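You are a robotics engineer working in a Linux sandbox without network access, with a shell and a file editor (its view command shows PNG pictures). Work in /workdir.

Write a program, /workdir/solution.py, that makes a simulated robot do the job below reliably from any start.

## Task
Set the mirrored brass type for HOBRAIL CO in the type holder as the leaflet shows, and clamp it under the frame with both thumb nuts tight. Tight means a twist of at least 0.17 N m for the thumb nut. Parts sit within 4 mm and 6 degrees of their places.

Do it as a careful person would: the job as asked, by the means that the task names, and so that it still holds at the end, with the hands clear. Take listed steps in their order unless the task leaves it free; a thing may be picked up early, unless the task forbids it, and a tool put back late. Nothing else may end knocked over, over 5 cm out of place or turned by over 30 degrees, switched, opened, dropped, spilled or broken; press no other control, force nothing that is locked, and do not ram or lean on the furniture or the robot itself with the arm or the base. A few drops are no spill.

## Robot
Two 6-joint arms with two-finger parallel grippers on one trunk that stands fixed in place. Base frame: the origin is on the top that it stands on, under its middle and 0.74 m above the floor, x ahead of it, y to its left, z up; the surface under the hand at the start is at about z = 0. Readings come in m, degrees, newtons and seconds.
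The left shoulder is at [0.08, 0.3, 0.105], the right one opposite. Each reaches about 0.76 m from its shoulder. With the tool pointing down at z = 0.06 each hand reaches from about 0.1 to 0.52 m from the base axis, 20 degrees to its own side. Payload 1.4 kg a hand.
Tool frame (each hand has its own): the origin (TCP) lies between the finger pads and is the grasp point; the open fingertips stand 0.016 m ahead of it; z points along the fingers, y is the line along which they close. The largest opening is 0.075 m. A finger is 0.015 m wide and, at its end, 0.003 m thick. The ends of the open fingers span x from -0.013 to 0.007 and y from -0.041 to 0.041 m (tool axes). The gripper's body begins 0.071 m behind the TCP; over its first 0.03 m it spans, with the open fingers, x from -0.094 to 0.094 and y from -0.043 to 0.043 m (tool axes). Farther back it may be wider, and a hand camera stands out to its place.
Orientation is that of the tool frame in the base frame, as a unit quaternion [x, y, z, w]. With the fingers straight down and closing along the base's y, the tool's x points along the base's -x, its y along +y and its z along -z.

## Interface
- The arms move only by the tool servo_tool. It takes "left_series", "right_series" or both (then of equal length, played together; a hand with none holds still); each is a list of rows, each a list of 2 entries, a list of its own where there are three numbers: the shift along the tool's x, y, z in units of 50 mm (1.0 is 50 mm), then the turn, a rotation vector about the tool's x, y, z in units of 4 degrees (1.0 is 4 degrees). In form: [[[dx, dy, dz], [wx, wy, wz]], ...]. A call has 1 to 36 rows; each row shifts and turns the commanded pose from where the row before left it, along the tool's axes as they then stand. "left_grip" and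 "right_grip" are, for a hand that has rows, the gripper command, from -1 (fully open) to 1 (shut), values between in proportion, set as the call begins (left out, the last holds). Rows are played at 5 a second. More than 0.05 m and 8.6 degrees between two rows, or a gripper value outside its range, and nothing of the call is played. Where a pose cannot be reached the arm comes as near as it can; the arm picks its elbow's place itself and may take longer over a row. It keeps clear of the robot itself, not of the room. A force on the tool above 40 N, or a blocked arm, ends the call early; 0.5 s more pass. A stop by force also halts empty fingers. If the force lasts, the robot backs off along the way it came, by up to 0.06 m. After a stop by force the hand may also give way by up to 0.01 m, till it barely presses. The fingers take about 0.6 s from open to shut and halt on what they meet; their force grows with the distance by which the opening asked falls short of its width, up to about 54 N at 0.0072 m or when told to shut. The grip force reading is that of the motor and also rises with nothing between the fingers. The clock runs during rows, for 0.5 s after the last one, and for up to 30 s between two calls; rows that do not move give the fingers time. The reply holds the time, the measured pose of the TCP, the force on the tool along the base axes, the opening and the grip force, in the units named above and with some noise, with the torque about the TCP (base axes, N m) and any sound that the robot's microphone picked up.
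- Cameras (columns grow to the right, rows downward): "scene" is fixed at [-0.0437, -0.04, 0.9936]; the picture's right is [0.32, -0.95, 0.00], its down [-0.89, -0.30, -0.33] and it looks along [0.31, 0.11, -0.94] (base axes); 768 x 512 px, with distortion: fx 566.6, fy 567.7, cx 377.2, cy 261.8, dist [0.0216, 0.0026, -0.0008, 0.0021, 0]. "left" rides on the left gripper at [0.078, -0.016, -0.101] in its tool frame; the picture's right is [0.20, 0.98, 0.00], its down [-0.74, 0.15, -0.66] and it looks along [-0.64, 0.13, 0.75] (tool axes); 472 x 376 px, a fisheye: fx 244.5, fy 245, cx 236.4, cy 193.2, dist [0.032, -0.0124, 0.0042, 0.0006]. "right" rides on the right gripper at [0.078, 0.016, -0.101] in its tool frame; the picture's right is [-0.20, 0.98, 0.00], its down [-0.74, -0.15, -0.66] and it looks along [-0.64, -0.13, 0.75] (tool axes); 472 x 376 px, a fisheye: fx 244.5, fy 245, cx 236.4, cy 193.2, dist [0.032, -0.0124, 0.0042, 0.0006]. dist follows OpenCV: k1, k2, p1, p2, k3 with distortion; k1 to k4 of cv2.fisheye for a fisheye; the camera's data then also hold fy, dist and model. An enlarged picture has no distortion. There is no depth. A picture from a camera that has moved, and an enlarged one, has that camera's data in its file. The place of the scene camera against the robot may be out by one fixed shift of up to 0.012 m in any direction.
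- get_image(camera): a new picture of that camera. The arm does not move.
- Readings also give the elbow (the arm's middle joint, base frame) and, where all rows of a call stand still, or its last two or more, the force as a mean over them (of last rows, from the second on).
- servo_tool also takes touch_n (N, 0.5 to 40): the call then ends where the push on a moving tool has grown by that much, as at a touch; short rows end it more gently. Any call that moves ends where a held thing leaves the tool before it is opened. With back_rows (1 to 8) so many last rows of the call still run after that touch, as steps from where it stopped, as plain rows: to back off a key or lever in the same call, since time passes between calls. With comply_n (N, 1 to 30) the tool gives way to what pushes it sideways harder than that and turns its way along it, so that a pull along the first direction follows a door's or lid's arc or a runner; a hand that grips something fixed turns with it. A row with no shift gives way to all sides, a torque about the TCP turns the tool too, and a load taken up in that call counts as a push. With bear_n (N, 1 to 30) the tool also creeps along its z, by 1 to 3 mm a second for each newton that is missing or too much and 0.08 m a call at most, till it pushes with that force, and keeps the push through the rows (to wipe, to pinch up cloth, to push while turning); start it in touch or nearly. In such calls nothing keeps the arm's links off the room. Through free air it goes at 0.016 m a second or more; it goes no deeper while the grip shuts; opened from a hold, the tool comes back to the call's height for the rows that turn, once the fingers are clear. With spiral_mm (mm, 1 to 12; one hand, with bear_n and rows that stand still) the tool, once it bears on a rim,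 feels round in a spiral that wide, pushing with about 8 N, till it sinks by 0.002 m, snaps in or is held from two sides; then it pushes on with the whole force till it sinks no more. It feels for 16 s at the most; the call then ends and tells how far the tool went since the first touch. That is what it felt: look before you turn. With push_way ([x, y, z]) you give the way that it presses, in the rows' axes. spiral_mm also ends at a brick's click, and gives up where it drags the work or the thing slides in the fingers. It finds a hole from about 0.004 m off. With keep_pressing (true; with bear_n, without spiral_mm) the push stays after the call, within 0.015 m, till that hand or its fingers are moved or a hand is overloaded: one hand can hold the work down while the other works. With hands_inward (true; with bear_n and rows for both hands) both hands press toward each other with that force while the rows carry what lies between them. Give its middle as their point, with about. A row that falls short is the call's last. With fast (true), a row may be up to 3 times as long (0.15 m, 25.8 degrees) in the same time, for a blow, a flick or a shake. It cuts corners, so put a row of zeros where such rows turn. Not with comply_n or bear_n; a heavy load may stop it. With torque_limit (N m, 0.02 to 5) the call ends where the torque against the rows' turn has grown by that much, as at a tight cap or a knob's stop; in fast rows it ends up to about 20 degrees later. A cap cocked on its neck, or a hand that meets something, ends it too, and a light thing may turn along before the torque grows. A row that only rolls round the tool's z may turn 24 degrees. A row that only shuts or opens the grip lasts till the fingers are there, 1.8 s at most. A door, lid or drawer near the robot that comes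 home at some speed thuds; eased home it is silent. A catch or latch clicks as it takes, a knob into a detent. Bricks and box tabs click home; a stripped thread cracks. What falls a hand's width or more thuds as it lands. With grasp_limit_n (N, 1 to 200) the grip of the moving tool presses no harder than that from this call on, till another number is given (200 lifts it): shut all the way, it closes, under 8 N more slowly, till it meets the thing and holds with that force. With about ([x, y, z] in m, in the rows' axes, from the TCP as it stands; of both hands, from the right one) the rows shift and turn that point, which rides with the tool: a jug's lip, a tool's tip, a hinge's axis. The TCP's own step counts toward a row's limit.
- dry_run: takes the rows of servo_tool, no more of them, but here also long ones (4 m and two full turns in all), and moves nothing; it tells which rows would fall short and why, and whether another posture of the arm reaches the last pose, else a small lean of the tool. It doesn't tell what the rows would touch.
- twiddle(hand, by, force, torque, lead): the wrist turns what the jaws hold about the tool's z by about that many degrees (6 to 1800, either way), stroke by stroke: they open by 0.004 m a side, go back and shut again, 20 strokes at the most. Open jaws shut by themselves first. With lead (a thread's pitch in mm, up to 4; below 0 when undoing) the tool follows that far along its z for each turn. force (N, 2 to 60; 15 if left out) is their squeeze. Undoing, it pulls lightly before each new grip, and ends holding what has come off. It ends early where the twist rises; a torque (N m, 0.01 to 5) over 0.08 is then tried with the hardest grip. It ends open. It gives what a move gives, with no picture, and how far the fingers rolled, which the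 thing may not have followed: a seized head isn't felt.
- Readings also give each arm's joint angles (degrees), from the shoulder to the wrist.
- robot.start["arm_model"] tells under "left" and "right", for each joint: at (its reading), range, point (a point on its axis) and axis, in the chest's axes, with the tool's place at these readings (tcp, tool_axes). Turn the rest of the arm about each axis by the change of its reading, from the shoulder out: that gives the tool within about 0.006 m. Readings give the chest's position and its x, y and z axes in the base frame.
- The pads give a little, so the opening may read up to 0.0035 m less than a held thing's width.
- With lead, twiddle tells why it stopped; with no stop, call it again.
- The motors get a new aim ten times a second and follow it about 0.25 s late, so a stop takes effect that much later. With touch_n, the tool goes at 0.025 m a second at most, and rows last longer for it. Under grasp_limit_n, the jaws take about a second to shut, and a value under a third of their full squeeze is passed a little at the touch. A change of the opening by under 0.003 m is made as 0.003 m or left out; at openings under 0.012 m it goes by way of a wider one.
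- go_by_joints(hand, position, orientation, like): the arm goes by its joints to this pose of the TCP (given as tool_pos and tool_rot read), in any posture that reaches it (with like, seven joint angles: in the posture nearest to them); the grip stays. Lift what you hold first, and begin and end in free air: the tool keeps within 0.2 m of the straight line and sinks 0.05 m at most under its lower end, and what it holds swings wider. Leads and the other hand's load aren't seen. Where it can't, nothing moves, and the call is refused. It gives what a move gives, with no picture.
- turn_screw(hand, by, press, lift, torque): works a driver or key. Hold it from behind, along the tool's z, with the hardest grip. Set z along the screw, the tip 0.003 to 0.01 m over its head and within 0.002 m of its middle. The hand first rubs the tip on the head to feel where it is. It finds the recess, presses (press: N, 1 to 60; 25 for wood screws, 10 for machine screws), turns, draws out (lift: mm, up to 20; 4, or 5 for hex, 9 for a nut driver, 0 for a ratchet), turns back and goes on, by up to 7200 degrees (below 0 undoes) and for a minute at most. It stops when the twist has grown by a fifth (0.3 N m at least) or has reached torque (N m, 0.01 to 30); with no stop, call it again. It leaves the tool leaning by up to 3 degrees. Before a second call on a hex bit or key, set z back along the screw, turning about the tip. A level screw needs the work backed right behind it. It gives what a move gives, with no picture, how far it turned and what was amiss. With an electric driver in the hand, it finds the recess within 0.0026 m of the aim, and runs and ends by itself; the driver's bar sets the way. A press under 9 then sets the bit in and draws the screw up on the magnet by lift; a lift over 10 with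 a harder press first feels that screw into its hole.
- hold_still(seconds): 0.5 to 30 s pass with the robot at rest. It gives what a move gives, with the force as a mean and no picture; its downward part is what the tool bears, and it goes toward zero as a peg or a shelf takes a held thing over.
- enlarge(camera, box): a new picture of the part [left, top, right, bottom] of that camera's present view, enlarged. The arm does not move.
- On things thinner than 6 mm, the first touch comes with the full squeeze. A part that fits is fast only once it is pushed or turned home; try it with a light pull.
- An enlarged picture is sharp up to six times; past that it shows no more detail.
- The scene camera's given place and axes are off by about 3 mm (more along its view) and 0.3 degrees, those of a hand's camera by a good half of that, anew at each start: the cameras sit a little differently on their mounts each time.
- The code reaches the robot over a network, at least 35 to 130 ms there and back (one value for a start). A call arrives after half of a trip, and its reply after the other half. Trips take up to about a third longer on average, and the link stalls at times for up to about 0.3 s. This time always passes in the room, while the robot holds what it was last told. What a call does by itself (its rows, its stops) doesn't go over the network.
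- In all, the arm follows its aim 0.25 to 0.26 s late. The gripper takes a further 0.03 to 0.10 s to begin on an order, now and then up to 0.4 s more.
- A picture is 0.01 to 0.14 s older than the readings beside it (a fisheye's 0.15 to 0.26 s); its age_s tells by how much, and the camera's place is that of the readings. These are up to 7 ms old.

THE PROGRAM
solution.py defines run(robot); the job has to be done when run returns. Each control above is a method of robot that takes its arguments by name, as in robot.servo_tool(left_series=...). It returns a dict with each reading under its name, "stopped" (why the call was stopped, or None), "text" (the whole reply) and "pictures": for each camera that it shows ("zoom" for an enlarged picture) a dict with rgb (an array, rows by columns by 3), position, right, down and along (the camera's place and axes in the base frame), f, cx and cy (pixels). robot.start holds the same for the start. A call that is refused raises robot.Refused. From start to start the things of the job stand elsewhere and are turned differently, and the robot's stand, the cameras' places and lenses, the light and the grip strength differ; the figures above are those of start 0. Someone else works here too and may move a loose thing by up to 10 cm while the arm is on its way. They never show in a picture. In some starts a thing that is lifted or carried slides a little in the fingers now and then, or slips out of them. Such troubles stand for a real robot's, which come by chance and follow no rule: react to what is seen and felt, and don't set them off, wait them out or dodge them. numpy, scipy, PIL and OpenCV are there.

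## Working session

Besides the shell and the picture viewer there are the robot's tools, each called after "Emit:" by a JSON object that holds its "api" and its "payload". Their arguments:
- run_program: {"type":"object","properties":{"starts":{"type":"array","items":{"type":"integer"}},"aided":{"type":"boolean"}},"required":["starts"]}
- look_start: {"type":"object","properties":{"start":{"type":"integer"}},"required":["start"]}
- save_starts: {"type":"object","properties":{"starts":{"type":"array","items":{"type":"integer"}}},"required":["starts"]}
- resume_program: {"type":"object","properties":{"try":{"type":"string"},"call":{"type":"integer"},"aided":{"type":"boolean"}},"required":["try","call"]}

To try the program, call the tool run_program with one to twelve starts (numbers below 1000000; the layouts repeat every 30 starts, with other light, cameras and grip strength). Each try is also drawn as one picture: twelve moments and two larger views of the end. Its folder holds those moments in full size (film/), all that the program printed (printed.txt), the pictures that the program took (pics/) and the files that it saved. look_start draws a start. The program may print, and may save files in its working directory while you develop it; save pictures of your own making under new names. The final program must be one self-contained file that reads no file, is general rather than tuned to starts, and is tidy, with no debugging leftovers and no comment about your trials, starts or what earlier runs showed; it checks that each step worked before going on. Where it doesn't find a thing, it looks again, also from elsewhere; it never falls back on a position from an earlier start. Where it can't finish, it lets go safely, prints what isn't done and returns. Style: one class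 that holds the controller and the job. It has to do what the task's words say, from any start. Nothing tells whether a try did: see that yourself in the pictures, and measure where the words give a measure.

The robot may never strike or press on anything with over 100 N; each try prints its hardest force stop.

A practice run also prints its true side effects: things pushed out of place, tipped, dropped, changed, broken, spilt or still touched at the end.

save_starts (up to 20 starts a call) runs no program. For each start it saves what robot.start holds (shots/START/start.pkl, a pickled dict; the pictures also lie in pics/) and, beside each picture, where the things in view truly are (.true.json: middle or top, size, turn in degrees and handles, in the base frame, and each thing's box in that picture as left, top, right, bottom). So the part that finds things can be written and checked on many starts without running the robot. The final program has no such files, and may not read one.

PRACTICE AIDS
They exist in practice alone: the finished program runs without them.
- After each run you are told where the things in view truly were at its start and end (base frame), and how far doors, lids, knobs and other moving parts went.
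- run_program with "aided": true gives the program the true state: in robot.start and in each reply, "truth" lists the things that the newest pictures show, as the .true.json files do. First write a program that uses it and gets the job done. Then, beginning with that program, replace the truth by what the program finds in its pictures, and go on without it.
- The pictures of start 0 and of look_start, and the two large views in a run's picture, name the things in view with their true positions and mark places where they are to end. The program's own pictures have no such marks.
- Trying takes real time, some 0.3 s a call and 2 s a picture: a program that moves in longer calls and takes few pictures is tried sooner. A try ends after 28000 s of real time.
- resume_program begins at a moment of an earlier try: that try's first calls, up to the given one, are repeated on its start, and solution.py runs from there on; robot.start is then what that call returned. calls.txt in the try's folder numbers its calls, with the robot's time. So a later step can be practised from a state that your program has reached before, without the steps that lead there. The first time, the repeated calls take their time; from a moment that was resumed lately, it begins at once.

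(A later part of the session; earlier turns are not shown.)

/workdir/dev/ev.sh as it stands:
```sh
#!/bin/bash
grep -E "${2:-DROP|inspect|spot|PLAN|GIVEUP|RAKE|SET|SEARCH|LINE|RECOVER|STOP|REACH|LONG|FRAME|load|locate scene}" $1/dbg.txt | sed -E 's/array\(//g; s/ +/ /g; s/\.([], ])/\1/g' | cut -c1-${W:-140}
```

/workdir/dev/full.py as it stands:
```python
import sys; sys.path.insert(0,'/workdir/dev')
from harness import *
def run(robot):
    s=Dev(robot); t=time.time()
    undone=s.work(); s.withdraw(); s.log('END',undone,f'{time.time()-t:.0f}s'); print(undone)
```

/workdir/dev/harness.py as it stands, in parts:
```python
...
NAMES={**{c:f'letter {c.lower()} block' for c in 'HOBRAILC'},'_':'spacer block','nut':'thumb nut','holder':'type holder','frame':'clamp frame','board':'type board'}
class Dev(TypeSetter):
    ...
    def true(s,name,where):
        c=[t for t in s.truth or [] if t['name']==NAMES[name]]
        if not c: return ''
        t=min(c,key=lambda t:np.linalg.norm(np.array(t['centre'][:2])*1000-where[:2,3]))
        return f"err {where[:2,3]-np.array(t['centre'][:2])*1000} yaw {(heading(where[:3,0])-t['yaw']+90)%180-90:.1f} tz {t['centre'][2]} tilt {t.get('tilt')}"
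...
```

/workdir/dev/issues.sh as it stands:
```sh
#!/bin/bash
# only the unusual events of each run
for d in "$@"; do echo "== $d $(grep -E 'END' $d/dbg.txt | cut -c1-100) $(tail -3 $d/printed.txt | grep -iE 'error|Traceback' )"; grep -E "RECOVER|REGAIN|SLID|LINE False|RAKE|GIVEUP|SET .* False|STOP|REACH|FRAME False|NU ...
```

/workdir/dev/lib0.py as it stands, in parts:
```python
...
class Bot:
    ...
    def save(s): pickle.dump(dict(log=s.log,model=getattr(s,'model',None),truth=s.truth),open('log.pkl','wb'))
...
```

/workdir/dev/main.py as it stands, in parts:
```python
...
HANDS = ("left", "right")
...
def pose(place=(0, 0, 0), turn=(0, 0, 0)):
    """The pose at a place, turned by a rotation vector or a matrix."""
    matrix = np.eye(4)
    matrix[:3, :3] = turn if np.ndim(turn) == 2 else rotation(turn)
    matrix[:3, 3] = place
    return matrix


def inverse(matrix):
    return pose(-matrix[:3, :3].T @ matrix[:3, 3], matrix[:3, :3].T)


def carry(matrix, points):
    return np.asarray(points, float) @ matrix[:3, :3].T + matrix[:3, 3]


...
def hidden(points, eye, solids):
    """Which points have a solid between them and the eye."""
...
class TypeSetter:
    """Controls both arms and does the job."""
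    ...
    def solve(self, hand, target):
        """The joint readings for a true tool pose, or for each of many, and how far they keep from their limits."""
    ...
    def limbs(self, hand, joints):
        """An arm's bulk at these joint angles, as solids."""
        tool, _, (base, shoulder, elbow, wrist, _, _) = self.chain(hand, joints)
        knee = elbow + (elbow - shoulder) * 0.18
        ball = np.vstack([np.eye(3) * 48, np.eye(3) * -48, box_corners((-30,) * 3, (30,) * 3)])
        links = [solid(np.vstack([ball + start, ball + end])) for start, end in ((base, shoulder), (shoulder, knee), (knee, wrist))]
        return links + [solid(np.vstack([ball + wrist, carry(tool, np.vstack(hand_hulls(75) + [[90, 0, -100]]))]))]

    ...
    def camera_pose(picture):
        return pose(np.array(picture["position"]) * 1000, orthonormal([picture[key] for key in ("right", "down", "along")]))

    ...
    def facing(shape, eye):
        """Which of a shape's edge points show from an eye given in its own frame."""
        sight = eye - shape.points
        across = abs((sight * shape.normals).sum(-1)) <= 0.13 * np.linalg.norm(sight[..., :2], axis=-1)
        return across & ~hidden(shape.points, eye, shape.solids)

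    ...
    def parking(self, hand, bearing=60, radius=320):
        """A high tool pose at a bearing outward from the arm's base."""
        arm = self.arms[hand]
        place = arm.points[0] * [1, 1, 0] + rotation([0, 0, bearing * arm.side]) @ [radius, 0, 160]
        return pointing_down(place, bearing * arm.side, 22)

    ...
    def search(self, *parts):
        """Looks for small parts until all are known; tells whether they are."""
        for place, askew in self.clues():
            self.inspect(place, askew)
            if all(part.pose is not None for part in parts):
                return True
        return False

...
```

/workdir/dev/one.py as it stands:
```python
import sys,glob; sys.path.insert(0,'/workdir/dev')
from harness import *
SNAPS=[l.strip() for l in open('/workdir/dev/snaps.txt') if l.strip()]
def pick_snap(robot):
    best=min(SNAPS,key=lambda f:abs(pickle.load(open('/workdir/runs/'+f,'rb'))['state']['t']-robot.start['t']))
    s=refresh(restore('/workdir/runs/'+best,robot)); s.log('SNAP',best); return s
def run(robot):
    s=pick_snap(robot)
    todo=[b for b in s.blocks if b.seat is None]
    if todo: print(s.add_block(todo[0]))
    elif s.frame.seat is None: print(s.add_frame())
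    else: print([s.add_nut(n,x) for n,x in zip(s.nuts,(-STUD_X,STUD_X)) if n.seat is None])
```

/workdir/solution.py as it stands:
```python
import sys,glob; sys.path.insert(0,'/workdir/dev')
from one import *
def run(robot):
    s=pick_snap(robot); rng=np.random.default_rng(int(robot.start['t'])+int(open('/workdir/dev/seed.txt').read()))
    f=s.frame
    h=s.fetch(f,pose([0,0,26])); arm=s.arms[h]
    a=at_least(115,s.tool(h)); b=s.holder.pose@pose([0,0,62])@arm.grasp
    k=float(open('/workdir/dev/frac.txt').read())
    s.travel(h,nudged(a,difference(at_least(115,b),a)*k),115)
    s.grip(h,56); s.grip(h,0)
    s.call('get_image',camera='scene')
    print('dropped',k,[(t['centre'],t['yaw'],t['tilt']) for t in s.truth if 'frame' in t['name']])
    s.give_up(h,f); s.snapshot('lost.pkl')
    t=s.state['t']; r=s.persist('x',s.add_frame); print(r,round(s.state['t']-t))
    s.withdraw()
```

```bash
cd /workdir && W=150 dev/ev.sh runs/049_start12 " at \[|load|SLID|locate (l|r)" | awk '{c=substr($1,2)+0; if (c>686) print}' | cut -d' ' -f1,3- | head -40; ls runs/049_start12/pics | tail -3
```

```text
[688 load True w 14.3 F 57.2 in tool [ 0.65 -17.11 17.35] [-11.21 2.32 -0.02]
[693 275 locate left frame sc 0.71 sh 0.59 st 1.4 [-0.7 0.1 0.7 -0.5 -0.3 0.1] err [ 9.76 12.99] yaw 0.2 tz 0.024 tilt 180
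[696 276 locate left frame sc 0.83 sh 0.58 st 1.7 [ 0.3 -1.1 0.2 -0.7 -0.2 -0.2] err [10.06 11.97] yaw 0.0 tz 0.024 tilt 180
[698 277 locate left frame sc 0.82 sh 0.56 st 2.3 [ 0.3 -0.9 0.4 -1 -0 -0 ] err [10.3 11.18] yaw -0.0 tz 0.024 tilt 180
[700 278 locate left frame sc 0.76 sh 0.50 st 1.5 [ 0.9 0.9 -0.1 -0.6 -0 0.3] err [11.21 12.17] yaw 0.3 tz 0.024 tilt 180
[702 279 locate left frame sc 0.75 sh 0.48 st 1.5 [ 0.1 0.6 0.3 -0.6 -0 0.2] err [11.33 12.84] yaw 0.5 tz 0.024 tilt 180
[704 280 locate left frame sc 0.77 sh 0.49 st 0.9 [ 0.1 0 -0.1 -0.4 -0 -0 ] err [11.47 12.89] yaw 0.4 tz 0.024 tilt 180
[708 load True w 49.4 F 56.8 in tool [-10.84 -0.47 15.36] [-0.07 -1.47 0.24]
[710 load True w 49.4 F 57.1 in tool [-10.94 -0.09 15.6 ] [ 0.34 -1.23 0.08]
[711 at [-3.5 0.7 65.2] [0.2 0.3 0.2] F [0.3, -0.1, -1.2] TRUE [-3 0 64] tilt 178
[712 at [-3.5 0.7 65.1] [0.1 0.2 0.2] F [0.3, -0.1, -1.2] TRUE [-3 0 64] tilt 178
[714 at [-1.6 2.1 47 ] [ 0.2 0.5 -0 ] F [0.3, -0.4, -1.7] TRUE [-1 1 47] tilt 179
[716 at [ 1 -0.4 47.9] [-0.1 -0.8 -0 ] F [0.7, 0.8, -2.9] TRUE [ 1 -1 47] tilt 178
[717 at [ 1 -0.4 47.9] [-0.1 -0.8 0 ] F [0.7, 0.8, -2.9] TRUE [ 1 -1 47] tilt 178
[719 at [-0.3 -1.3 40.9] [-0.5 0.8 -0.3] F [1.0, -0.9, -1.7] TRUE [ 0 -2 41] tilt 178
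[721 at [ 0 -0.6 39.5] [-0.2 0.3 0.1] F [-0.4, -0.1, -2.6] TRUE [ 1 -1 40] tilt 178
[723 at [ 0.1 -0.5 40 ] [-0 0.3 0.3] F [0.6, -0.1, -1.3] TRUE [ 1 -1 40] tilt 178
[725 at [ 0.7 -0.4 41.9] [ 0.6 -1.2 0.3] F [0.3, 0.1, -1.9] TRUE [ 1 -1 41] tilt 178
[727 at [-0.2 -0.7 40.3] [-0 -0.4 0.1] F [0.0, -0.7, -0.9] TRUE [ 1 -2 40] tilt 178
[729 at [-1.1 -1 36.7] [-0.6 1.1 -0.4] F [0.9, -0.4, 3.9] TRUE [ 0 -2 37] tilt 179
[731 load True w 49.4 F 56.7 in tool [-11.19 -0.14 16.1 ] [ 0.72 -1.39 -0.02]
[732 at [ 1.6 0.7 38.6] [ 0.7 0.4 -0 ] F [-1.3, 0.4, -2.7] TRUE [ 2 0 39] tilt 179
[734 at [ 0.1 0.6 40.3] [-0.1 0.7 -0.1] F [-1.2, 0.6, -2.4] TRUE [ 1 0 41] tilt 179
[736 at [-0.8 -0.6 44.3] [-0.4 -0.5 0 ] F [-0.3, -0.1, -2.6] TRUE [ 0 -1 44] tilt 178
[738 at [-0.9 1 40.8] [ 0.2 0.7 -0.4] F [0.0, 0.3, -2.1] TRUE [ 0 0 41] tilt 179
[740 at [ 0.4 1.4 40.8] [ 0.1 -0.9 0.2] F [-0.3, -0.4, -1.6] TRUE [ 1 1 41] tilt 179
[742 at [ 0 0.8 38.8] [ 0.3 -0.4 -0.1] F [-0.1, 0.4, -2.5] TRUE [ 1 0 38] tilt 179
[744 at [-1 -0.4 35.4] [-0.5 1.1 -0.2] F [0.5, -0.7, 2.6] TRUE [ 0 -1 36] tilt 179
[746 load True w 49.4 F 56.8 in tool [-10.57 0.02 15.67] [ 0.58 -1.93 0.17]
[747 at [-0.2 0.4 37.7] [-0.5 1.5 -0.7] F [0.1, 1.6, -3.4] TRUE [ 1 -1 38] tilt 179
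[749 at [ 0.3 -2.6 45.7] [-0.3 0 0.4] F [-0.5, 0.1, -2.2] TRUE [ 0 -3 45] tilt 178
[751 at [ 1.3 -1.1 42.8] [ 0 -0.8 0.4] F [0.7, 0.5, -1.3] TRUE [ 1 -2 42] tilt 178
[753 at [-0.2 -0.6 39.2] [ 0.3 -0 0.1] F [0.9, -1.7, -1.4] TRUE [ 0 -1 38] tilt 179
[755 at [-0.9 -1 36.2] [-0.9 1.4 -0.2] F [0.3, -0.7, 3.7] TRUE [ 0 -1 37] tilt 179
[757 load True w 49.4 F 56.7 in tool [-11 0.05 15.85] [ 0.85 -2.14 -0.04]
[758 at [ 0.9 1 39 ] [ 0.3 1 -0.1] F [-0.5, 1.1, -2.0] TRUE [ 2 0 39] tilt 179
[760 at [-1.2 -0.3 42.1] [-0.1 0 0.2] F [-0.3, 0.7, -2.2] TRUE [-1 -1 42] tilt 179
[762 at [-1.7 0.6 41.9] [-0 -0 0] F [-0.2, 0.9, -1.0] TRUE [ 0 -1 42] tilt 179
[764 at [ 0.6 0.8 40.4] [ 0.1 -0.1 0 ] F [1.2, -0.4, -2.2] TRUE [ 1 0 40] tilt 179
[766 at [ 0.5 0.8 40.1] [ 0.1 0.1 -0 ] F [1.4, -0.6, -2.5] TRUE [ 1 0 40] tilt 179
821_zoom.png
823_zoom.json
823_zoom.png
```

```bash
cd /workdir && python3 - <<'E'
from PIL import Image
import glob,re
def pick(d,pat):
    L=[l for l in open(d+'/dbg.txt') if re.search(pat,l)]
    return [int(l.split()[2]) for l in L]
a=pick('runs/049_start12','locate left frame')
ims=[Image.open(f'runs/049_start12/v{n:03d}.jpg') for n in (a[0],[n for n in a if n>=276][0])]
b=pick('runs/049_start12','locate scene frame')
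ims.append(Image.open(f'runs/049_start12/v{b[0]:03d}.jpg'))
W=sum(i.width*400//i.height for i in ims); o=Image.new('RGB',(W,400)); x=0
for i in ims: i=i.resize((i.width*400//i.height,400)); o.paste(i,(x,0)); x+=i.width
o.save('/tmp/f.png'); print(o.size)
E
```

```text
(1400, 400)
```

View /tmp/f.png

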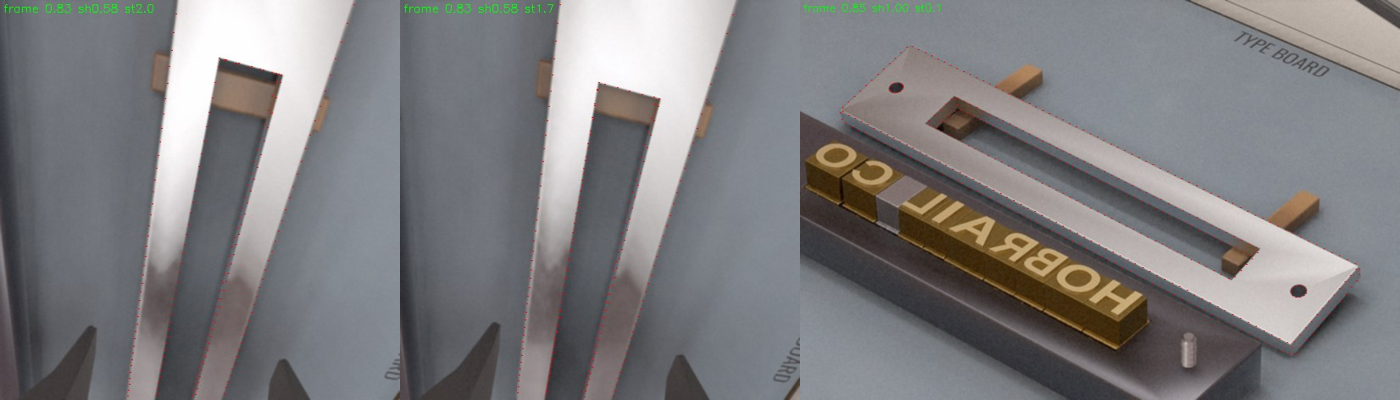

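```bash
cd /workdir && cp dev/full.py solution.py
```

```text
(no output)
```

Emit:
{"api": "run_program", "payload": {"starts": [30,31,33,34,35,36], "aided": true}}

```text
start 30: the program ran to its end; ended at 1439 s after 869 calls; force stops 0; side effects: none; picture: runs/050_start30/film.png
truly, at the start (base frame, m): type holder middle [0.192, 0.244, 0.03], turned 107.0 degrees; letter h block middle [0.193, -0.185, 0.024], turned -17.0 degrees; letter o block middle [0.322, 0.369, 0.024], turned -70.0 degrees; letter b block middle [0.385, -0.223, 0.024], turned -55.0 degrees; letter r block middle [0.383, 0.391, 0.024], turned 51.0 degrees; letter a block middle [0.29, 0.28, 0.024], turned -90.0 degrees; letter i block middle [0.302, 0.118, 0.024], turned -47.0 degrees; letter l block middle [0.425, -0.069, 0.024], turned -108.0 degrees; spacer block middle [0.29, 0.335, 0.024], turned -90.0 degrees; letter c block middle [0.282, -0.284, 0.024], turned 66.0 degrees; letter o block middle [0.431, 0.247, 0.024], turned 80.0 degrees; clamp frame middle [0.38, 0.09, 0.024], turned -90.0 degrees; thumb nut middle [0.431, 0.177, 0.02], turned -98.0 degrees; thumb nut middle [0.333, -0.109, 0.02], turned -6.0 degrees; type board middle [0.345, 0.09, 0.01], turned -90.0 degrees; blue t-shirt middle [0.282, -0.519, 0.032], its own corners (two of the hem, then the upper outer ends) [[0.361, -0.515, 0.001], [0.289, -0.523, 0.001], [0.233, -0.421, 0.001], [0.337, -0.596, 0.001]], the middle of its top edge [0.198, -0.497, 0.005], 20% lying open
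truly, at the end (base frame, m): type holder middle [0.223, 0.241, 0.03], turned 89.0 degrees; letter h block middle [0.22, 0.163, 0.036], turned 88.0 degrees; letter o block middle [0.225, 0.316, 0.036], turned -91.0 degrees; letter b block middle [0.221, 0.2, 0.036], turned -91.0 degrees; letter r block middle [0.222, 0.217, 0.036], turned -91.0 degrees; letter a block middle [0.222, 0.236, 0.036], turned -91.0 degrees; letter i block middle [0.223, 0.253, 0.036], turned -91.0 degrees; letter l block middle [0.223, 0.266, 0.036], turned -91.0 degrees; spacer block middle [0.223, 0.28, 0.036], turned 89.0 degrees; letter c block middle [0.224, 0.296, 0.036], turned -91.0 degrees; letter o block middle [0.221, 0.182, 0.036], turned 89.0 degrees; clamp frame middle [0.223, 0.241, 0.038], turned -91.0 degrees; thumb nut middle [0.225, 0.355, 0.049], turned -118.0 degrees; thumb nut middle [0.22, 0.126, 0.049], turned 85.0 degrees; blue t-shirt middle [0.282, -0.519, 0.032], its own corners (two of the hem, then the upper outer ends) [[0.361, -0.515, 0.001], [0.289, -0.523, 0.001], [0.233, -0.421, 0.001], [0.337, -0.596, 0.001]], the middle of its top edge [0.198, -0.497, 0.005], 20% lying open
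[]

start 31: the program ran to its end; ended at 1575 s after 930 calls; force stops 0; side effects: none; picture: runs/050_start31/film.png
truly, at the start (base frame, m): type holder middle [0.238, 0.018, 0.03], turned -108.0 degrees; letter h block middle [0.195, -0.214, 0.024], turned -19.0 degrees; letter o block middle [0.319, 0.417, 0.024], turned -143.0 degrees; letter b block middle [0.428, -0.162, 0.024], turned -102.0 degrees; letter r block middle [0.406, 0.411, 0.024], turned -139.0 degrees; letter a block middle [0.2, 0.303, 0.024], turned -160.0 degrees; letter i block middle [0.493, 0.01, 0.024], turned -126.0 degrees; letter l block middle [0.448, 0.112, 0.024], turned -32.0 degrees; spacer block middle [0.185, 0.338, 0.024], turned -98.0 degrees; letter c block middle [0.34, -0.208, 0.024], turned 144.0 degrees; letter o block middle [0.491, 0.097, 0.024], turned 173.0 degrees; clamp frame middle [0.38, 0.09, 0.024], turned -90.0 degrees; thumb nut middle [0.439, 0.197, 0.02], turned 96.0 degrees; thumb nut middle [0.412, -0.079, 0.02], turned 61.0 degrees; type board middle [0.345, 0.09, 0.01], turned -90.0 degrees; blue t-shirt middle [0.282, -0.519, 0.032], its own corners (two of the hem, then the upper outer ends) [[0.361, -0.515, 0.001], [0.289, -0.523, 0.001], [0.233, -0.421, 0.001], [0.337, -0.596, 0.001]], the middle of its top edge [0.198, -0.497, 0.005], 20% lying open
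truly, at the end (base frame, m): type holder middle [0.239, 0.017, 0.03], turned -108.0 degrees; letter h block middle [0.214, -0.057, 0.036], turned 72.0 degrees; letter o block middle [0.262, 0.089, 0.036], turned 72.0 degrees; letter b block middle [0.226, -0.021, 0.036], turned -108.0 degrees; letter r block middle [0.231, -0.006, 0.036], turned -108.0 degrees; letter a block middle [0.237, 0.012, 0.036], turned -108.0 degrees; letter i block middle [0.242, 0.029, 0.036], turned -108.0 degrees; letter l block middle [0.246, 0.041, 0.036], turned -108.0 degrees; spacer block middle [0.25, 0.054, 0.036], turned -108.0 degrees; letter c block middle [0.256, 0.069, 0.036], turned -108.0 degrees; letter o block middle [0.22, -0.038, 0.036], turned 72.0 degrees; clamp frame middle [0.239, 0.018, 0.038], turned -108.0 degrees; thumb nut middle [0.274, 0.126, 0.049], turned -6.0 degrees; thumb nut middle [0.203, -0.092, 0.049], turned 17.0 degrees; blue t-shirt middle [0.282, -0.519, 0.032], its own corners (two of the hem, then the upper outer ends) [[0.361, -0.515, 0.001], [0.289, -0.523, 0.001], [0.233, -0.421, 0.001], [0.337, -0.596, 0.001]], the middle of its top edge [0.198, -0.497, 0.005], 20% lying open
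[]

start 33: the program ran to its end; ended at 1602 s after 965 calls; force stops 0; side effects: none; picture: runs/050_start33/film.png
truly, at the start (base frame, m): type holder middle [0.222, -0.054, 0.03], turned -90.0 degrees; letter h block middle [0.197, -0.368, 0.024], turned 26.0 degrees; letter o block middle [0.244, 0.287, 0.024], turned 82.0 degrees; letter b block middle [0.351, -0.369, 0.024], turned 148.0 degrees; letter r block middle [0.297, 0.275, 0.024], turned -118.0 degrees; letter a block middle [0.13, 0.177, 0.024], turned -23.0 degrees; letter i block middle [0.384, -0.144, 0.024], turned 136.0 degrees; letter l block middle [0.336, -0.228, 0.024], turned 43.0 degrees; spacer block middle [0.237, 0.158, 0.024], turned 165.0 degrees; letter c block middle [0.261, -0.316, 0.024], turned 150.0 degrees; letter o block middle [0.427, 0.105, 0.024], turned 45.0 degrees; clamp frame middle [0.327, -0.053, 0.024], turned -90.0 degrees; thumb nut middle [0.427, -0.15, 0.02], turned -31.0 degrees; thumb nut middle [0.424, -0.069, 0.02], turned 101.0 degrees; type leaflet middle [0.565, -0.06, 0.133], turned -90.0 degrees; type board middle [0.292, -0.053, 0.01], turned -90.0 degrees
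truly, at the end (base frame, m): type holder middle [0.222, -0.054, 0.03], turned -90.0 degrees; letter h block middle [0.223, -0.132, 0.036], turned 90.0 degrees; letter o block middle [0.222, 0.021, 0.036], turned -90.0 degrees; letter b block middle [0.223, -0.095, 0.036], turned -90.0 degrees; letter r block middle [0.222, -0.079, 0.036], turned -90.0 degrees; letter a block middle [0.222, -0.059, 0.036], turned -90.0 degrees; letter i block middle [0.222, -0.042, 0.036], turned -90.0 degrees; letter l block middle [0.222, -0.029, 0.036], turned -90.0 degrees; spacer block middle [0.222, -0.016, 0.036], turned 90.0 degrees; letter c block middle [0.222, 0.001, 0.036], turned -90.0 degrees; letter o block middle [0.223, -0.113, 0.036], turned -90.0 degrees; clamp frame middle [0.223, -0.054, 0.038], turned -90.0 degrees; thumb nut middle [0.223, -0.169, 0.049], turned 136.0 degrees; thumb nut middle [0.222, 0.06, 0.049], turned -103.0 degrees; blue t-shirt middle [0.232, -0.669, 0.032], its own corners (two of the hem, then the upper outer ends) [[0.311, -0.665, 0.001], [0.239, -0.673, 0.001], [0.183, -0.571, 0.001], [0.287, -0.746, 0.001]], the middle of its top edge [0.148, -0.647, 0.005], 20% lying open
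[]

start 34: the program ran to its end; ended at 58 s after 63 calls; force stops 0; side effects: none; picture: runs/050_start34/film.png
truly, at the start (base frame, m): type holder middle [0.276, 0.061, 0.03], turned 73.0 degrees; letter h block middle [0.293, -0.244, 0.024], turned -132.0 degrees; letter o block middle [0.243, 0.342, 0.024], turned 30.0 degrees; letter b block middle [0.34, -0.213, 0.024], turned 6.0 degrees; letter r block middle [0.382, 0.348, 0.024], turned 101.0 degrees; letter a block middle [0.29, 0.28, 0.024], turned -90.0 degrees; letter i block middle [0.475, -0.127, 0.024], turned 5.0 degrees; letter l block middle [0.389, -0.07, 0.024], turned 179.0 degrees; spacer block middle [0.203, 0.316, 0.024], turned 175.0 degrees; letter c block middle [0.252, -0.165, 0.024], turned -170.0 degrees; letter o block middle [0.474, 0.078, 0.024], turned -149.0 degrees; clamp frame middle [0.38, 0.09, 0.024], turned -90.0 degrees; thumb nut middle [0.478, 0.182, 0.02], turned 154.0 degrees; thumb nut middle [0.442, 0.004, 0.02], turned 20.0 degrees; type board middle [0.345, 0.09, 0.01], turned -90.0 degrees; blue t-shirt middle [0.282, -0.519, 0.032], its own corners (two of the hem, then the upper outer ends) [[0.361, -0.515, 0.001], [0.289, -0.523, 0.001], [0.233, -0.421, 0.001], [0.337, -0.596, 0.001]], the middle of its top edge [0.198, -0.497, 0.005], 20% lying open
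truly, at the end (base frame, m): type holder middle [0.276, 0.061, 0.03], turned 73.0 degrees; letter h block middle [0.293, -0.244, 0.024], turned -132.0 degrees; letter o block middle [0.243, 0.342, 0.024], turned 30.0 degrees; letter b block middle [0.34, -0.213, 0.024], turned 6.0 degrees; letter r block middle [0.382, 0.348, 0.024], turned 101.0 degrees; letter a block middle [0.29, 0.28, 0.024], turned -90.0 degrees; letter i block middle [0.475, -0.127, 0.024], turned 5.0 degrees; letter l block middle [0.389, -0.07, 0.024], turned 179.0 degrees; spacer block middle [0.203, 0.316, 0.024], turned 175.0 degrees; letter c block middle [0.252, -0.165, 0.024], turned -170.0 degrees; letter o block middle [0.474, 0.078, 0.024], turned -149.0 degrees; clamp frame middle [0.38, 0.09, 0.024], turned -90.0 degrees; thumb nut middle [0.478, 0.182, 0.02], turned 154.0 degrees; thumb nut middle [0.442, 0.004, 0.02], turned 20.0 degrees; blue t-shirt middle [0.282, -0.519, 0.032], its own corners (two of the hem, then the upper outer ends) [[0.361, -0.515, 0.001], [0.289, -0.523, 0.001], [0.233, -0.421, 0.001], [0.337, -0.596, 0.001]], the middle of its top edge [0.198, -0.497, 0.005], 20% lying open
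['search for the parts', 'letter H', 'letter O', 'letter B', 'letter R', 'letter A', 'letter I', 'letter L', 'spacer', 'letter C', 'letter O', 'frame', 'right nut', 'left nut']

start 35: the program ran to its end; ended at 1344 s after 753 calls; force stops 0; side effects: none; picture: runs/050_start35/film.png
truly, at the start (base frame, m): type holder middle [0.236, -0.01, 0.03], turned 101.0 degrees; letter h block middle [0.244, -0.264, 0.024], turned 116.0 degrees; letter o block middle [0.219, 0.394, 0.024], turned -60.0 degrees; letter b block middle [0.345, -0.336, 0.024], turned 148.0 degrees; letter r block middle [0.35, 0.288, 0.024], turned 61.0 degrees; letter a block middle [0.256, 0.256, 0.024], turned -102.0 degrees; letter i block middle [0.41, 0.022, 0.024], turned 100.0 degrees; letter l block middle [0.328, -0.151, 0.024], turned 109.0 degrees; spacer block middle [0.203, 0.265, 0.024], turned 161.0 degrees; letter c block middle [0.202, -0.226, 0.024], turned -68.0 degrees; letter o block middle [0.386, 0.216, 0.024], turned -166.0 degrees; clamp frame middle [0.358, 0.022, 0.024], turned -88.0 degrees; thumb nut middle [0.443, 0.233, 0.02], turned -152.0 degrees; thumb nut middle [0.45, -0.154, 0.02], turned -50.0 degrees; type board middle [0.323, 0.021, 0.01], turned -88.0 degrees; blue t-shirt middle [0.282, -0.569, 0.032], its own corners (two of the hem, then the upper outer ends) [[0.361, -0.565, 0.001], [0.289, -0.573, 0.001], [0.233, -0.471, 0.001], [0.337, -0.646, 0.001]], the middle of its top edge [0.198, -0.547, 0.005], 20% lying open
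truly, at the end (base frame, m): type holder middle [0.236, -0.01, 0.03], turned 102.0 degrees; letter h block middle [0.251, -0.086, 0.036], turned -79.0 degrees; letter o block middle [0.221, 0.065, 0.036], turned -78.0 degrees; letter b block middle [0.244, -0.05, 0.036], turned -79.0 degrees; letter r block middle [0.241, -0.034, 0.036], turned -79.0 degrees; letter a block middle [0.237, -0.015, 0.036], turned -79.0 degrees; letter i block middle [0.234, 0.001, 0.036], turned 101.0 degrees; letter l block middle [0.231, 0.014, 0.036], turned -79.0 degrees; spacer block middle [0.229, 0.028, 0.036], turned -79.0 degrees; letter c block middle [0.225, 0.044, 0.036], turned -79.0 degrees; letter o block middle [0.248, -0.068, 0.036], turned 101.0 degrees; clamp frame middle [0.236, -0.011, 0.038], turned -79.0 degrees; thumb nut middle [0.213, 0.102, 0.049], turned -94.0 degrees; thumb nut middle [0.259, -0.123, 0.049], turned 75.0 degrees; blue t-shirt middle [0.282, -0.569, 0.032], its own corners (two of the hem, then the upper outer ends) [[0.361, -0.565, 0.001], [0.289, -0.573, 0.001], [0.233, -0.471, 0.001], [0.337, -0.646, 0.001]], the middle of its top edge [0.198, -0.547, 0.005], 20% lying open
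[]

start 36: the program ran to its end; ended at 1746 s after 1213 calls; force stops 0; side effects: none; picture: runs/050_start36/film.png
truly, at the start (base frame, m): type holder middle [0.275, 0.116, 0.03], turned -74.0 degrees; letter h block middle [0.257, -0.207, 0.024], turned 28.0 degrees; letter o block middle [0.328, 0.426, 0.024], turned -132.0 degrees; letter b block middle [0.373, -0.259, 0.024], turned -8.0 degrees; letter r block middle [0.493, 0.362, 0.024], turned -152.0 degrees; letter a block middle [0.292, 0.316, 0.024], turned 96.0 degrees; letter i block middle [0.469, -0.084, 0.024], turned 80.0 degrees; letter l block middle [0.332, -0.122, 0.024], turned 25.0 degrees; spacer block middle [0.22, 0.302, 0.024], turned -107.0 degrees; letter c block middle [0.226, -0.258, 0.024], turned 47.0 degrees; letter o block middle [0.466, 0.16, 0.024], turned -179.0 degrees; clamp frame middle [0.38, 0.09, 0.024], turned -90.0 degrees; thumb nut middle [0.453, 0.209, 0.02], turned -28.0 degrees; thumb nut middle [0.48, -0.028, 0.02], turned -105.0 degrees; type board middle [0.345, 0.09, 0.01], turned -90.0 degrees; type leaflet middle [0.624, 0.192, 0.133], turned -90.0 degrees
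truly, at the end (base frame, m): type holder middle [0.275, 0.116, 0.03], turned -74.0 degrees; letter h block middle [0.296, 0.041, 0.036], turned 106.0 degrees; letter o block middle [0.254, 0.188, 0.036], turned 106.0 degrees; letter b block middle [0.286, 0.077, 0.036], turned -74.0 degrees; letter r block middle [0.281, 0.092, 0.036], turned -74.0 degrees; letter a block middle [0.276, 0.111, 0.036], turned -74.0 degrees; letter i block middle [0.271, 0.127, 0.036], turned 106.0 degrees; letter l block middle [0.268, 0.14, 0.036], turned -74.0 degrees; spacer block middle [0.264, 0.153, 0.036], turned 106.0 degrees; letter c block middle [0.259, 0.168, 0.036], turned -74.0 degrees; letter o block middle [0.291, 0.059, 0.036], turned 106.0 degrees; clamp frame middle [0.275, 0.115, 0.038], turned -74.0 degrees; thumb nut middle [0.243, 0.226, 0.049], turned -94.0 degrees; thumb nut middle [0.307, 0.005, 0.049], turned 3.0 degrees; blue t-shirt middle [0.282, -0.519, 0.032], its own corners (two of the hem, then the upper outer ends) [[0.361, -0.515, 0.001], [0.289, -0.523, 0.001], [0.233, -0.421, 0.001], [0.337, -0.596, 0.001]], the middle of its top edge [0.198, -0.497, 0.005], 20% lying open
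[]
```

```bash
cd /workdir; cut -c1-150 runs/050_start34/dbg.txt | head -30; N=10 W=120 dev/issues.sh runs/050_start3[01356]; ls runs/050_start34/pics | head
```

```text
[5 t=6] 1 locate scene holder sc 0.76 sh 0.52 st 2.8 [ 2.5 -3.7 -6.3  0.1  0.4 -0.1] err [ 12.27 -24.27] yaw 0.4 tz 0.03 tilt 0
[6 t=6] 2 locate scene holder sc 0.46 sh 0.75 st 2.4 [ 5.  -2.2 -8.   0.1  0.3  0.1] err [ -5.49 -90.69] yaw 0.4 tz 0.03 tilt 0
[7 t=6] 3 locate scene holder sc 0.34 sh 0.89 st 1.7 [-1.1  1.3 12.9 -0.  -0.1  0.1] err [-127.74    3.6 ] yaw 17.3 tz 0.03 tilt 0
[10 t=11] 4 locate scene holder sc 0.75 sh 0.53 st 2.8 [ 2.5 -3.6 -6.6  0.1  0.4 -0.1] err [ 12.54 -24.57] yaw 0.4 tz 0.03 tilt 0
[11 t=11] 5 locate scene holder sc 0.46 sh 0.78 st 2.5 [ 6.   0.2 -8.6  0.1  0.2  0. ] err [ -5.95 -94.69] yaw 0.4 tz 0.03 tilt 0
[12 t=11] 6 locate scene holder sc 0.33 sh 0.85 st 1.7 [-3.6  0.3 10.1  0.  -0.1  0.1] err [-125.73   12.79] yaw 17.4 tz 0.03 tilt 0
[14 t=11] 7 locate scene holder sc 0.76 sh 0.53 st 2.8 [ 2.4 -3.5 -6.4  0.1  0.4 -0.1] err [ 12.47 -24.5 ] yaw 0.4 tz 0.03 tilt 0
[15 t=11] 8 locate scene holder sc 0.44 sh 0.78 st 2.5 [ 6.3  0.5 -9.   0.1  0.2 -0.1] err [ -5.92 -96.  ] yaw 0.3 tz 0.03 tilt 0
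[16 t=11] 9 locate scene holder sc 0.35 sh 0.88 st 2.4 [-5.9 -3.5 13.8 -0.  -0.   0.1] err [-128.34    8.76] yaw 17.3 tz 0.03 tilt 0
[18 t=11] 10 locate scene holder sc 0.76 sh 0.52 st 2.8 [ 2.5 -3.8 -6.4  0.1  0.4 -0. ] err [ 12.37 -24.42] yaw 0.4 tz 0.03 tilt 0
[19 t=11] 11 locate scene holder sc 0.46 sh 0.78 st 2.4 [ 5.7 -0.3 -8.8  0.1  0.2 -0. ] err [ -5.99 -95.42] yaw 0.4 tz 0.03 tilt 0
[20 t=11] 12 locate scene holder sc 0.34 sh 0.85 st 1.7 [-4.   0.1 10.   0.  -0.1 -0. ] err [-125.74   13.41] yaw 17.4 tz 0.03 tilt 0
[20 t=11] LONG holder False False
[20 t=11] RECOVER
[26 t=25] 13 locate scene holder sc 0.76 sh 0.51 st 2.8 [ 2.6 -3.8 -6.4  0.1  0.4 -0.1] err [ 12.42 -24.48] yaw 0.4 tz 0.03 tilt 0
[27 t=25] 14 locate scene holder sc 0.45 sh 0.74 st 2.5 [ 6.5  0.8 -8.8  0.1  0.2 -0. ] err [ -4.17 -89.48] yaw 0.3 tz 0.03 tilt 0
[28 t=25] 15 locate scene holder sc 0.34 sh 0.91 st 2.1 [-2.7 -2.6 14.6 -0.  -0.   0.1] err [-128.91   -2.52] yaw 17.3 tz 0.03 tilt 0
[30 t=25] 16 locate scene holder sc 0.76 sh 0.51 st 2.8 [ 2.5 -3.7 -6.4  0.1  0.4 -0. ] err [ 12.37 -24.41] yaw 0.4 tz 0.03 tilt 0
[31 t=25] 17 locate scene holder sc 0.48 sh 0.71 st 2.7 [ 6.8  0.2 -8.3  0.1  0.3 -0.1] err [ -2.37 -81.52] yaw 0.4 tz 0.03 tilt 0
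[32 t=25] 18 locate scene holder sc 0.34 sh 0.89 st 1.8 [-1.5  1.1 13.1 -0.1 -0.1  0.1] err [-127.92    3.74] yaw 17.3 tz 0.03 tilt 0
[35 t=32] 19 locate scene holder sc 0.77 sh 0.53 st 2.7 [ 2.3 -3.5 -7.   0.1  0.4 -0. ] err [ 12.9  -25.16] yaw 0.4 tz 0.03 tilt 0
[36 t=32] 20 locate scene holder sc 0.44 sh 0.80 st 2.7 [ 7.5  0.4 -8.9  0.1  0.2 -0.1] err [  -7.3  -100.24] yaw 0.4 tz 0.03 tilt 0
[37 t=32] 21 locate scene holder sc 0.34 sh 0.87 st 2.1 [-5.3 -1.8 12.3 -0.  -0.1  0. ] err [-127.33    9.97] yaw 17.3 tz 0.03 tilt 0
[39 t=32] 22 locate scene holder sc 0.76 sh 0.53 st 2.7 [ 2.1 -3.2 -6.6  0.1  0.4 -0.1] err [ 12.57 -24.63] yaw 0.4 tz 0.03 tilt 0
[40 t=32] 23 locate scene holder sc 0.45 sh 0.79 st 2.3 [ 4.9 -0.3 -8.5  0.1  0.2  0.1] err [ -6.79 -97.08] yaw 0.4 tz 0.03 tilt 0
[41 t=32] 24 locate scene holder sc 0.34 sh 0.84 st 1.8 [-4.1  1.2 11.1 -0.  -0.1  0.1] err [-126.52   14.48] yaw 17.3 tz 0.03 tilt 0
[41 t=32] LONG holder False False
[41 t=32] RECOVER
[47 t=44] 25 locate scene holder sc 0.76 sh 0.52 st 2.9 [ 3.5 -5.3 -7.5  0.1  0.3 -0. ] err [ 13.26 -25.83] yaw 0.4 tz 0.03 tilt 0
[48 t=44] 26 locate scene holder sc 0.47 sh 0.73 st 2.6 [ 4.9 -3.2 -7.4  0.1  0.3 -0.1] err [ -4.56 -85.32] yaw 0.4 tz 0.03 tilt 0
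== runs/050_start30 [869 t=1439] END [] 959s 
[27 t=54] REACH as far as the arm can: row 10 (row 10: the arm would meet the robot's body; short by 0.001 m and 8.0 deg
[28 t=55] REACH ed as far as the arm can: row 2 (row 2: the arm would meet the robot's body; short by 0.002 m and 8.0 de
[29 t=56] REACH ed as far as the arm can: row 2 (row 2: the arm would meet the robot's body; short by 0.004 m and 5.0 de
[269 t=435] SET B left False
[380 t=561] SET A left False
[515 t=732] SLID [ 1.8 -0 1.1 0.2 6.4 0.2]
== runs/050_start31 [930 t=1575] END [] 1009s 
[413 t=673] SET I right False
[416 t=676] SET I right False
[416 t=676] GIVEUP right I w 17.6
== runs/050_start33 [965 t=1602] END [] 1082s 
[506 t=842] GIVEUP left _ w 32.8
== runs/050_start35 [753 t=1344] END [] 861s 
[182 t=330] STOP servo_tool stopped in row 5 (right hand): the held thing left the tool; the commanded pose is now the m
[182 t=330] GIVEUP right B w 0.5
[324 t=512] SLID [-4.2 -0.2 -4.7 -0 1.4 -0.1]
[333 t=520] SLID [ 4.5 -0.1 3.5 -0.1 -2.3 -0.1]
== runs/050_start36 [1213 t=1746] END [] 1188s 
[597 t=860] SET O left False
[778 t=1014] GIVEUP left frame w 49.6
[940 t=1152] GIVEUP left frame w 49.6
000_left.json
000_left.png
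000_right.json
000_right.png
000_scene.json
000_scene.png
004_zoom.json
004_zoom.png
005_zoom.json
005_zoom.png
```

```bash
cd /workdir && python3 - <<'E'
from PIL import Image
ims=[Image.open('runs/050_start34/pics/000_scene.png'),Image.open('runs/050_start34/pics/004_zoom.png'),Image.open('runs/050_start34/v001.jpg')]
W=sum(i.width*400//i.height for i in ims); o=Image.new('RGB',(W,400)); x=0
for i in ims: i=i.resize((i.width*400//i.height,400)); o.paste(i,(x,0)); x+=i.width
o.save('/tmp/f.png'); print(o.size)
E
```

```text
(1800, 400)
```

View /tmp/f.png

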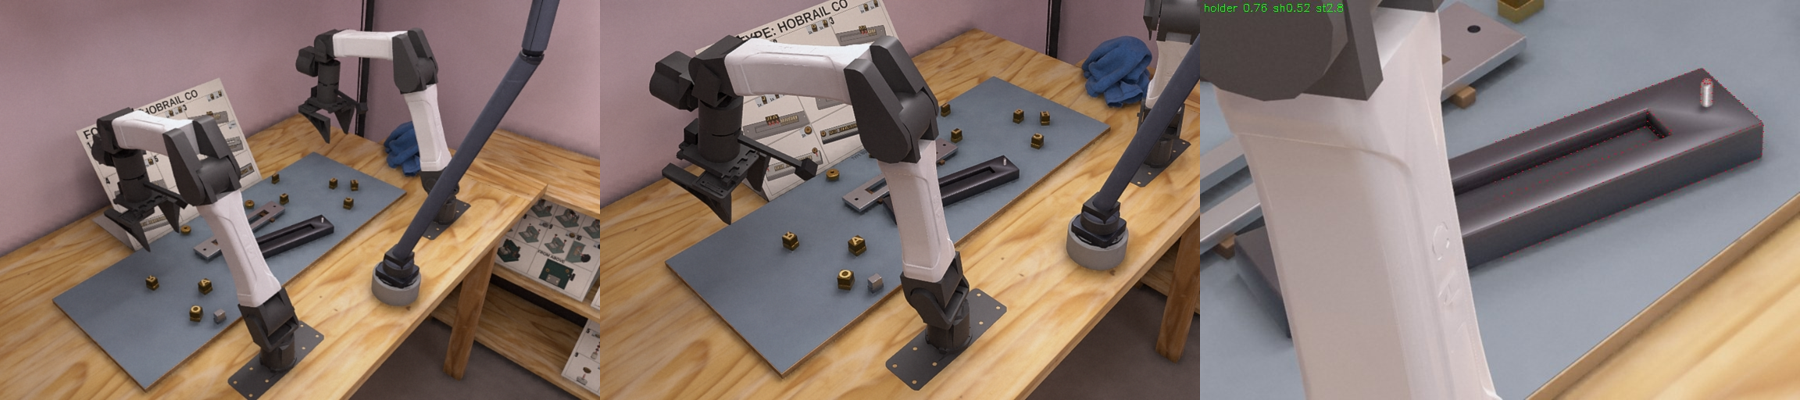

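Emit:
{"api": "save_starts", "payload": {"starts": [60,61,62,63,64,65,66,67,68,69,70,71,72,73,74,75,76,77,78,79]}}

```text
shots/60: start.pkl, pics/000_scene.true.json, pics/000_right.true.json, pics/000_left.true.json
shots/61: start.pkl, pics/000_scene.true.json, pics/000_right.true.json, pics/000_left.true.json
shots/62: start.pkl, pics/000_scene.true.json, pics/000_right.true.json, pics/000_left.true.json
shots/63: start.pkl, pics/000_scene.true.json, pics/000_right.true.json, pics/000_left.true.json
shots/64: start.pkl, pics/000_scene.true.json, pics/000_right.true.json, pics/000_left.true.json
shots/65: start.pkl, pics/000_scene.true.json, pics/000_right.true.json, pics/000_left.true.json
shots/66: start.pkl, pics/000_scene.true.json, pics/000_right.true.json, pics/000_left.true.json
shots/67: start.pkl, pics/000_scene.true.json, pics/000_right.true.json, pics/000_left.true.json
shots/68: start.pkl, pics/000_scene.true.json, pics/000_right.true.json, pics/000_left.true.json
shots/69: start.pkl, pics/000_scene.true.json, pics/000_right.true.json, pics/000_left.true.json
shots/70: start.pkl, pics/000_scene.true.json, pics/000_right.true.json, pics/000_left.true.json
shots/71: start.pkl, pics/000_scene.true.json, pics/000_right.true.json, pics/000_left.true.json
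shots/72: start.pkl, pics/000_scene.true.json, pics/000_right.true.json, pics/000_left.true.json
shots/73: start.pkl, pics/000_scene.true.json, pics/000_right.true.json, pics/000_left.true.json
shots/74: start.pkl, pics/000_scene.true.json, pics/000_right.true.json, pics/000_left.true.json
shots/75: start.pkl, pics/000_scene.true.json, pics/000_right.true.json, pics/000_left.true.json
shots/76: start.pkl, pics/000_scene.true.json, pics/000_right.true.json, pics/000_left.true.json
shots/77: start.pkl, pics/000_scene.true.json, pics/000_right.true.json, pics/000_left.true.json
shots/78: start.pkl, pics/000_scene.true.json, pics/000_right.true.json, pics/000_left.true.json
shots/79: start.pkl, pics/000_scene.true.json, pics/000_right.true.json, pics/000_left.true.json
```

Emit:
{"api": "save_starts", "payload": {"starts": [90,91,92,93,94,95,96,97,98,99,100,101,102,103,104,105,106,107,108,109]}}

```text
shots/90: start.pkl, pics/000_scene.true.json, pics/000_right.true.json, pics/000_left.true.json
shots/91: start.pkl, pics/000_scene.true.json, pics/000_right.true.json, pics/000_left.true.json
shots/92: start.pkl, pics/000_scene.true.json, pics/000_right.true.json, pics/000_left.true.json
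shots/93: start.pkl, pics/000_scene.true.json, pics/000_right.true.json, pics/000_left.true.json
shots/94: start.pkl, pics/000_scene.true.json, pics/000_right.true.json, pics/000_left.true.json
shots/95: start.pkl, pics/000_scene.true.json, pics/000_right.true.json, pics/000_left.true.json
shots/96: start.pkl, pics/000_scene.true.json, pics/000_right.true.json, pics/000_left.true.json
shots/97: start.pkl, pics/000_scene.true.json, pics/000_right.true.json, pics/000_left.true.json
shots/98: start.pkl, pics/000_scene.true.json, pics/000_right.true.json, pics/000_left.true.json
shots/99: start.pkl, pics/000_scene.true.json, pics/000_right.true.json, pics/000_left.true.json
shots/100: start.pkl, pics/000_scene.true.json, pics/000_right.true.json, pics/000_left.true.json
shots/101: start.pkl, pics/000_scene.true.json, pics/000_right.true.json, pics/000_left.true.json
shots/102: start.pkl, pics/000_scene.true.json, pics/000_right.true.json, pics/000_left.true.json
shots/103: start.pkl, pics/000_scene.true.json, pics/000_right.true.json, pics/000_left.true.json
shots/104: start.pkl, pics/000_scene.true.json, pics/000_right.true.json, pics/000_left.true.json
shots/105: start.pkl, pics/000_scene.true.json, pics/000_right.true.json, pics/000_left.true.json
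shots/106: start.pkl, pics/000_scene.true.json, pics/000_right.true.json, pics/000_left.true.json
shots/107: start.pkl, pics/000_scene.true.json, pics/000_right.true.json, pics/000_left.true.json
shots/108: start.pkl, pics/000_scene.true.json, pics/000_right.true.json, pics/000_left.true.json
shots/109: start.pkl, pics/000_scene.true.json, pics/000_right.true.json, pics/000_left.true.json
```

Emit:
{"api": "save_starts", "payload": {"starts": [30,31,32,33,34,35,36,37,38,39,40,41,42,43,44,45,46,47,48,49]}}

```text
shots/30: start.pkl, pics/000_scene.true.json, pics/000_right.true.json, pics/000_left.true.json
shots/31: start.pkl, pics/000_scene.true.json, pics/000_right.true.json, pics/000_left.true.json
shots/32: start.pkl, pics/000_scene.true.json, pics/000_right.true.json, pics/000_left.true.json
shots/33: start.pkl, pics/000_scene.true.json, pics/000_right.true.json, pics/000_left.true.json
shots/34: start.pkl, pics/000_scene.true.json, pics/000_right.true.json, pics/000_left.true.json
shots/35: start.pkl, pics/000_scene.true.json, pics/000_right.true.json, pics/000_left.true.json
shots/36: start.pkl, pics/000_scene.true.json, pics/000_right.true.json, pics/000_left.true.json
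shots/37: start.pkl, pics/000_scene.true.json, pics/000_right.true.json, pics/000_left.true.json
shots/38: start.pkl, pics/000_scene.true.json, pics/000_right.true.json, pics/000_left.true.json
shots/39: start.pkl, pics/000_scene.true.json, pics/000_right.true.json, pics/000_left.true.json
shots/40: start.pkl, pics/000_scene.true.json, pics/000_right.true.json, pics/000_left.true.json
shots/41: start.pkl, pics/000_scene.true.json, pics/000_right.true.json, pics/000_left.true.json
shots/42: start.pkl, pics/000_scene.true.json, pics/000_right.true.json, pics/000_left.true.json
shots/43: start.pkl, pics/000_scene.true.json, pics/000_right.true.json, pics/000_left.true.json
shots/44: start.pkl, pics/000_scene.true.json, pics/000_right.true.json, pics/000_left.true.json
shots/45: start.pkl, pics/000_scene.true.json, pics/000_right.true.json, pics/000_left.true.json
shots/46: start.pkl, pics/000_scene.true.json, pics/000_right.true.json, pics/000_left.true.json
shots/47: start.pkl, pics/000_scene.true.json, pics/000_right.true.json, pics/000_left.true.json
shots/48: start.pkl, pics/000_scene.true.json, pics/000_right.true.json, pics/000_left.true.json
shots/49: start.pkl, pics/000_scene.true.json, pics/000_right.true.json, pics/000_left.true.json
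```

```bash
cd /workdir && export OMP_NUM_THREADS=1 && cat > dev/t_veil.py <<'E'
import sys,glob,json; sys.path.insert(0,'/workdir/dev')
from harness import *
rows=[]
for n in sorted(int(d.split('/')[1]) for d in glob.glob('shots/*') if d.split('/')[1].isdigit()):
    st=pickle.load(open(f'shots/{n}/start.pkl','rb')); s=TypeSetter(Record(start=st))
    T=json.load(open(f'shots/{n}/pics/000_scene.true.json')); T=T if isinstance(T,list) else T.get('things',T)
    eye=s.camera_pose(s.scene.lens)[:3,3]; o=[]
    grid=np.array(list(itertools.product(range(130, 460, 30), range(-200, 380, 30), [20.0])))
    for name in ('holder','frame'):
        t=[t for t in T if NAMES[name]==t['name']]
        if not t: o+=[-1,-1]; continue
        P=pose([*np.array(t[0]['centre'][:2])*1000,12+8*(name=='frame')],[0,0,t[0]['yaw']]); sh=s.shapes[name]
        pts=carry(P,sh.points[s.facing(sh,carry(inverse(P),eye))])
        for target in (grid,pts):
            shown=np.ones(len(pts),bool)
            for h in HANDS:
                L=[s.limbs(h,s.solve(h,s.parking(h,b,r))[0]) for b in (60,85,110,20,-20) for r in (220,340)]
                shown&=~hidden(pts,eye,L[int(np.argmin([hidden(target,eye,l).sum() for l in L]))])
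            o.append(shown.mean())
    rows.append((n,eye.round().tolist(),np.round(o,2).tolist(),round(st['pictures']['scene']['f'])))
E=np.array([r[1] for r in rows]); print(len(rows),E.min(0),E.max(0))
for r in rows:
    if min(r[2])<0.8: print(r)
E
python3 dev/t_veil.py
```

```text
80 [-450. -819.  420.] [ 123.  765. 1394.]
(7, [-94.0, -542.0, 742.0], [0.58, 0.61, 1.0, 1.0], 638)
(34, [-412.0, 765.0, 813.0], [0.53, 0.56, 0.37, 0.65], 691)
(37, [-92.0, -542.0, 743.0], [0.59, 0.61, 1.0, 1.0], 638)
(65, [-243.0, -752.0, 997.0], [0.39, 0.54, 1.0, 1.0], 691)
(92, [-391.0, -664.0, 420.0], [0.87, 0.87, 0.59, 0.59], 691)
(104, [-110.0, -532.0, 695.0], [0.64, 1.0, 0.72, 0.72], 691)
(106, [-203.0, 639.0, 644.0], [1.0, 1.0, 0.26, 0.87], 610)
(108, [-91.0, -527.0, 705.0], [0.77, 0.94, 1.0, 1.0], 691)
```

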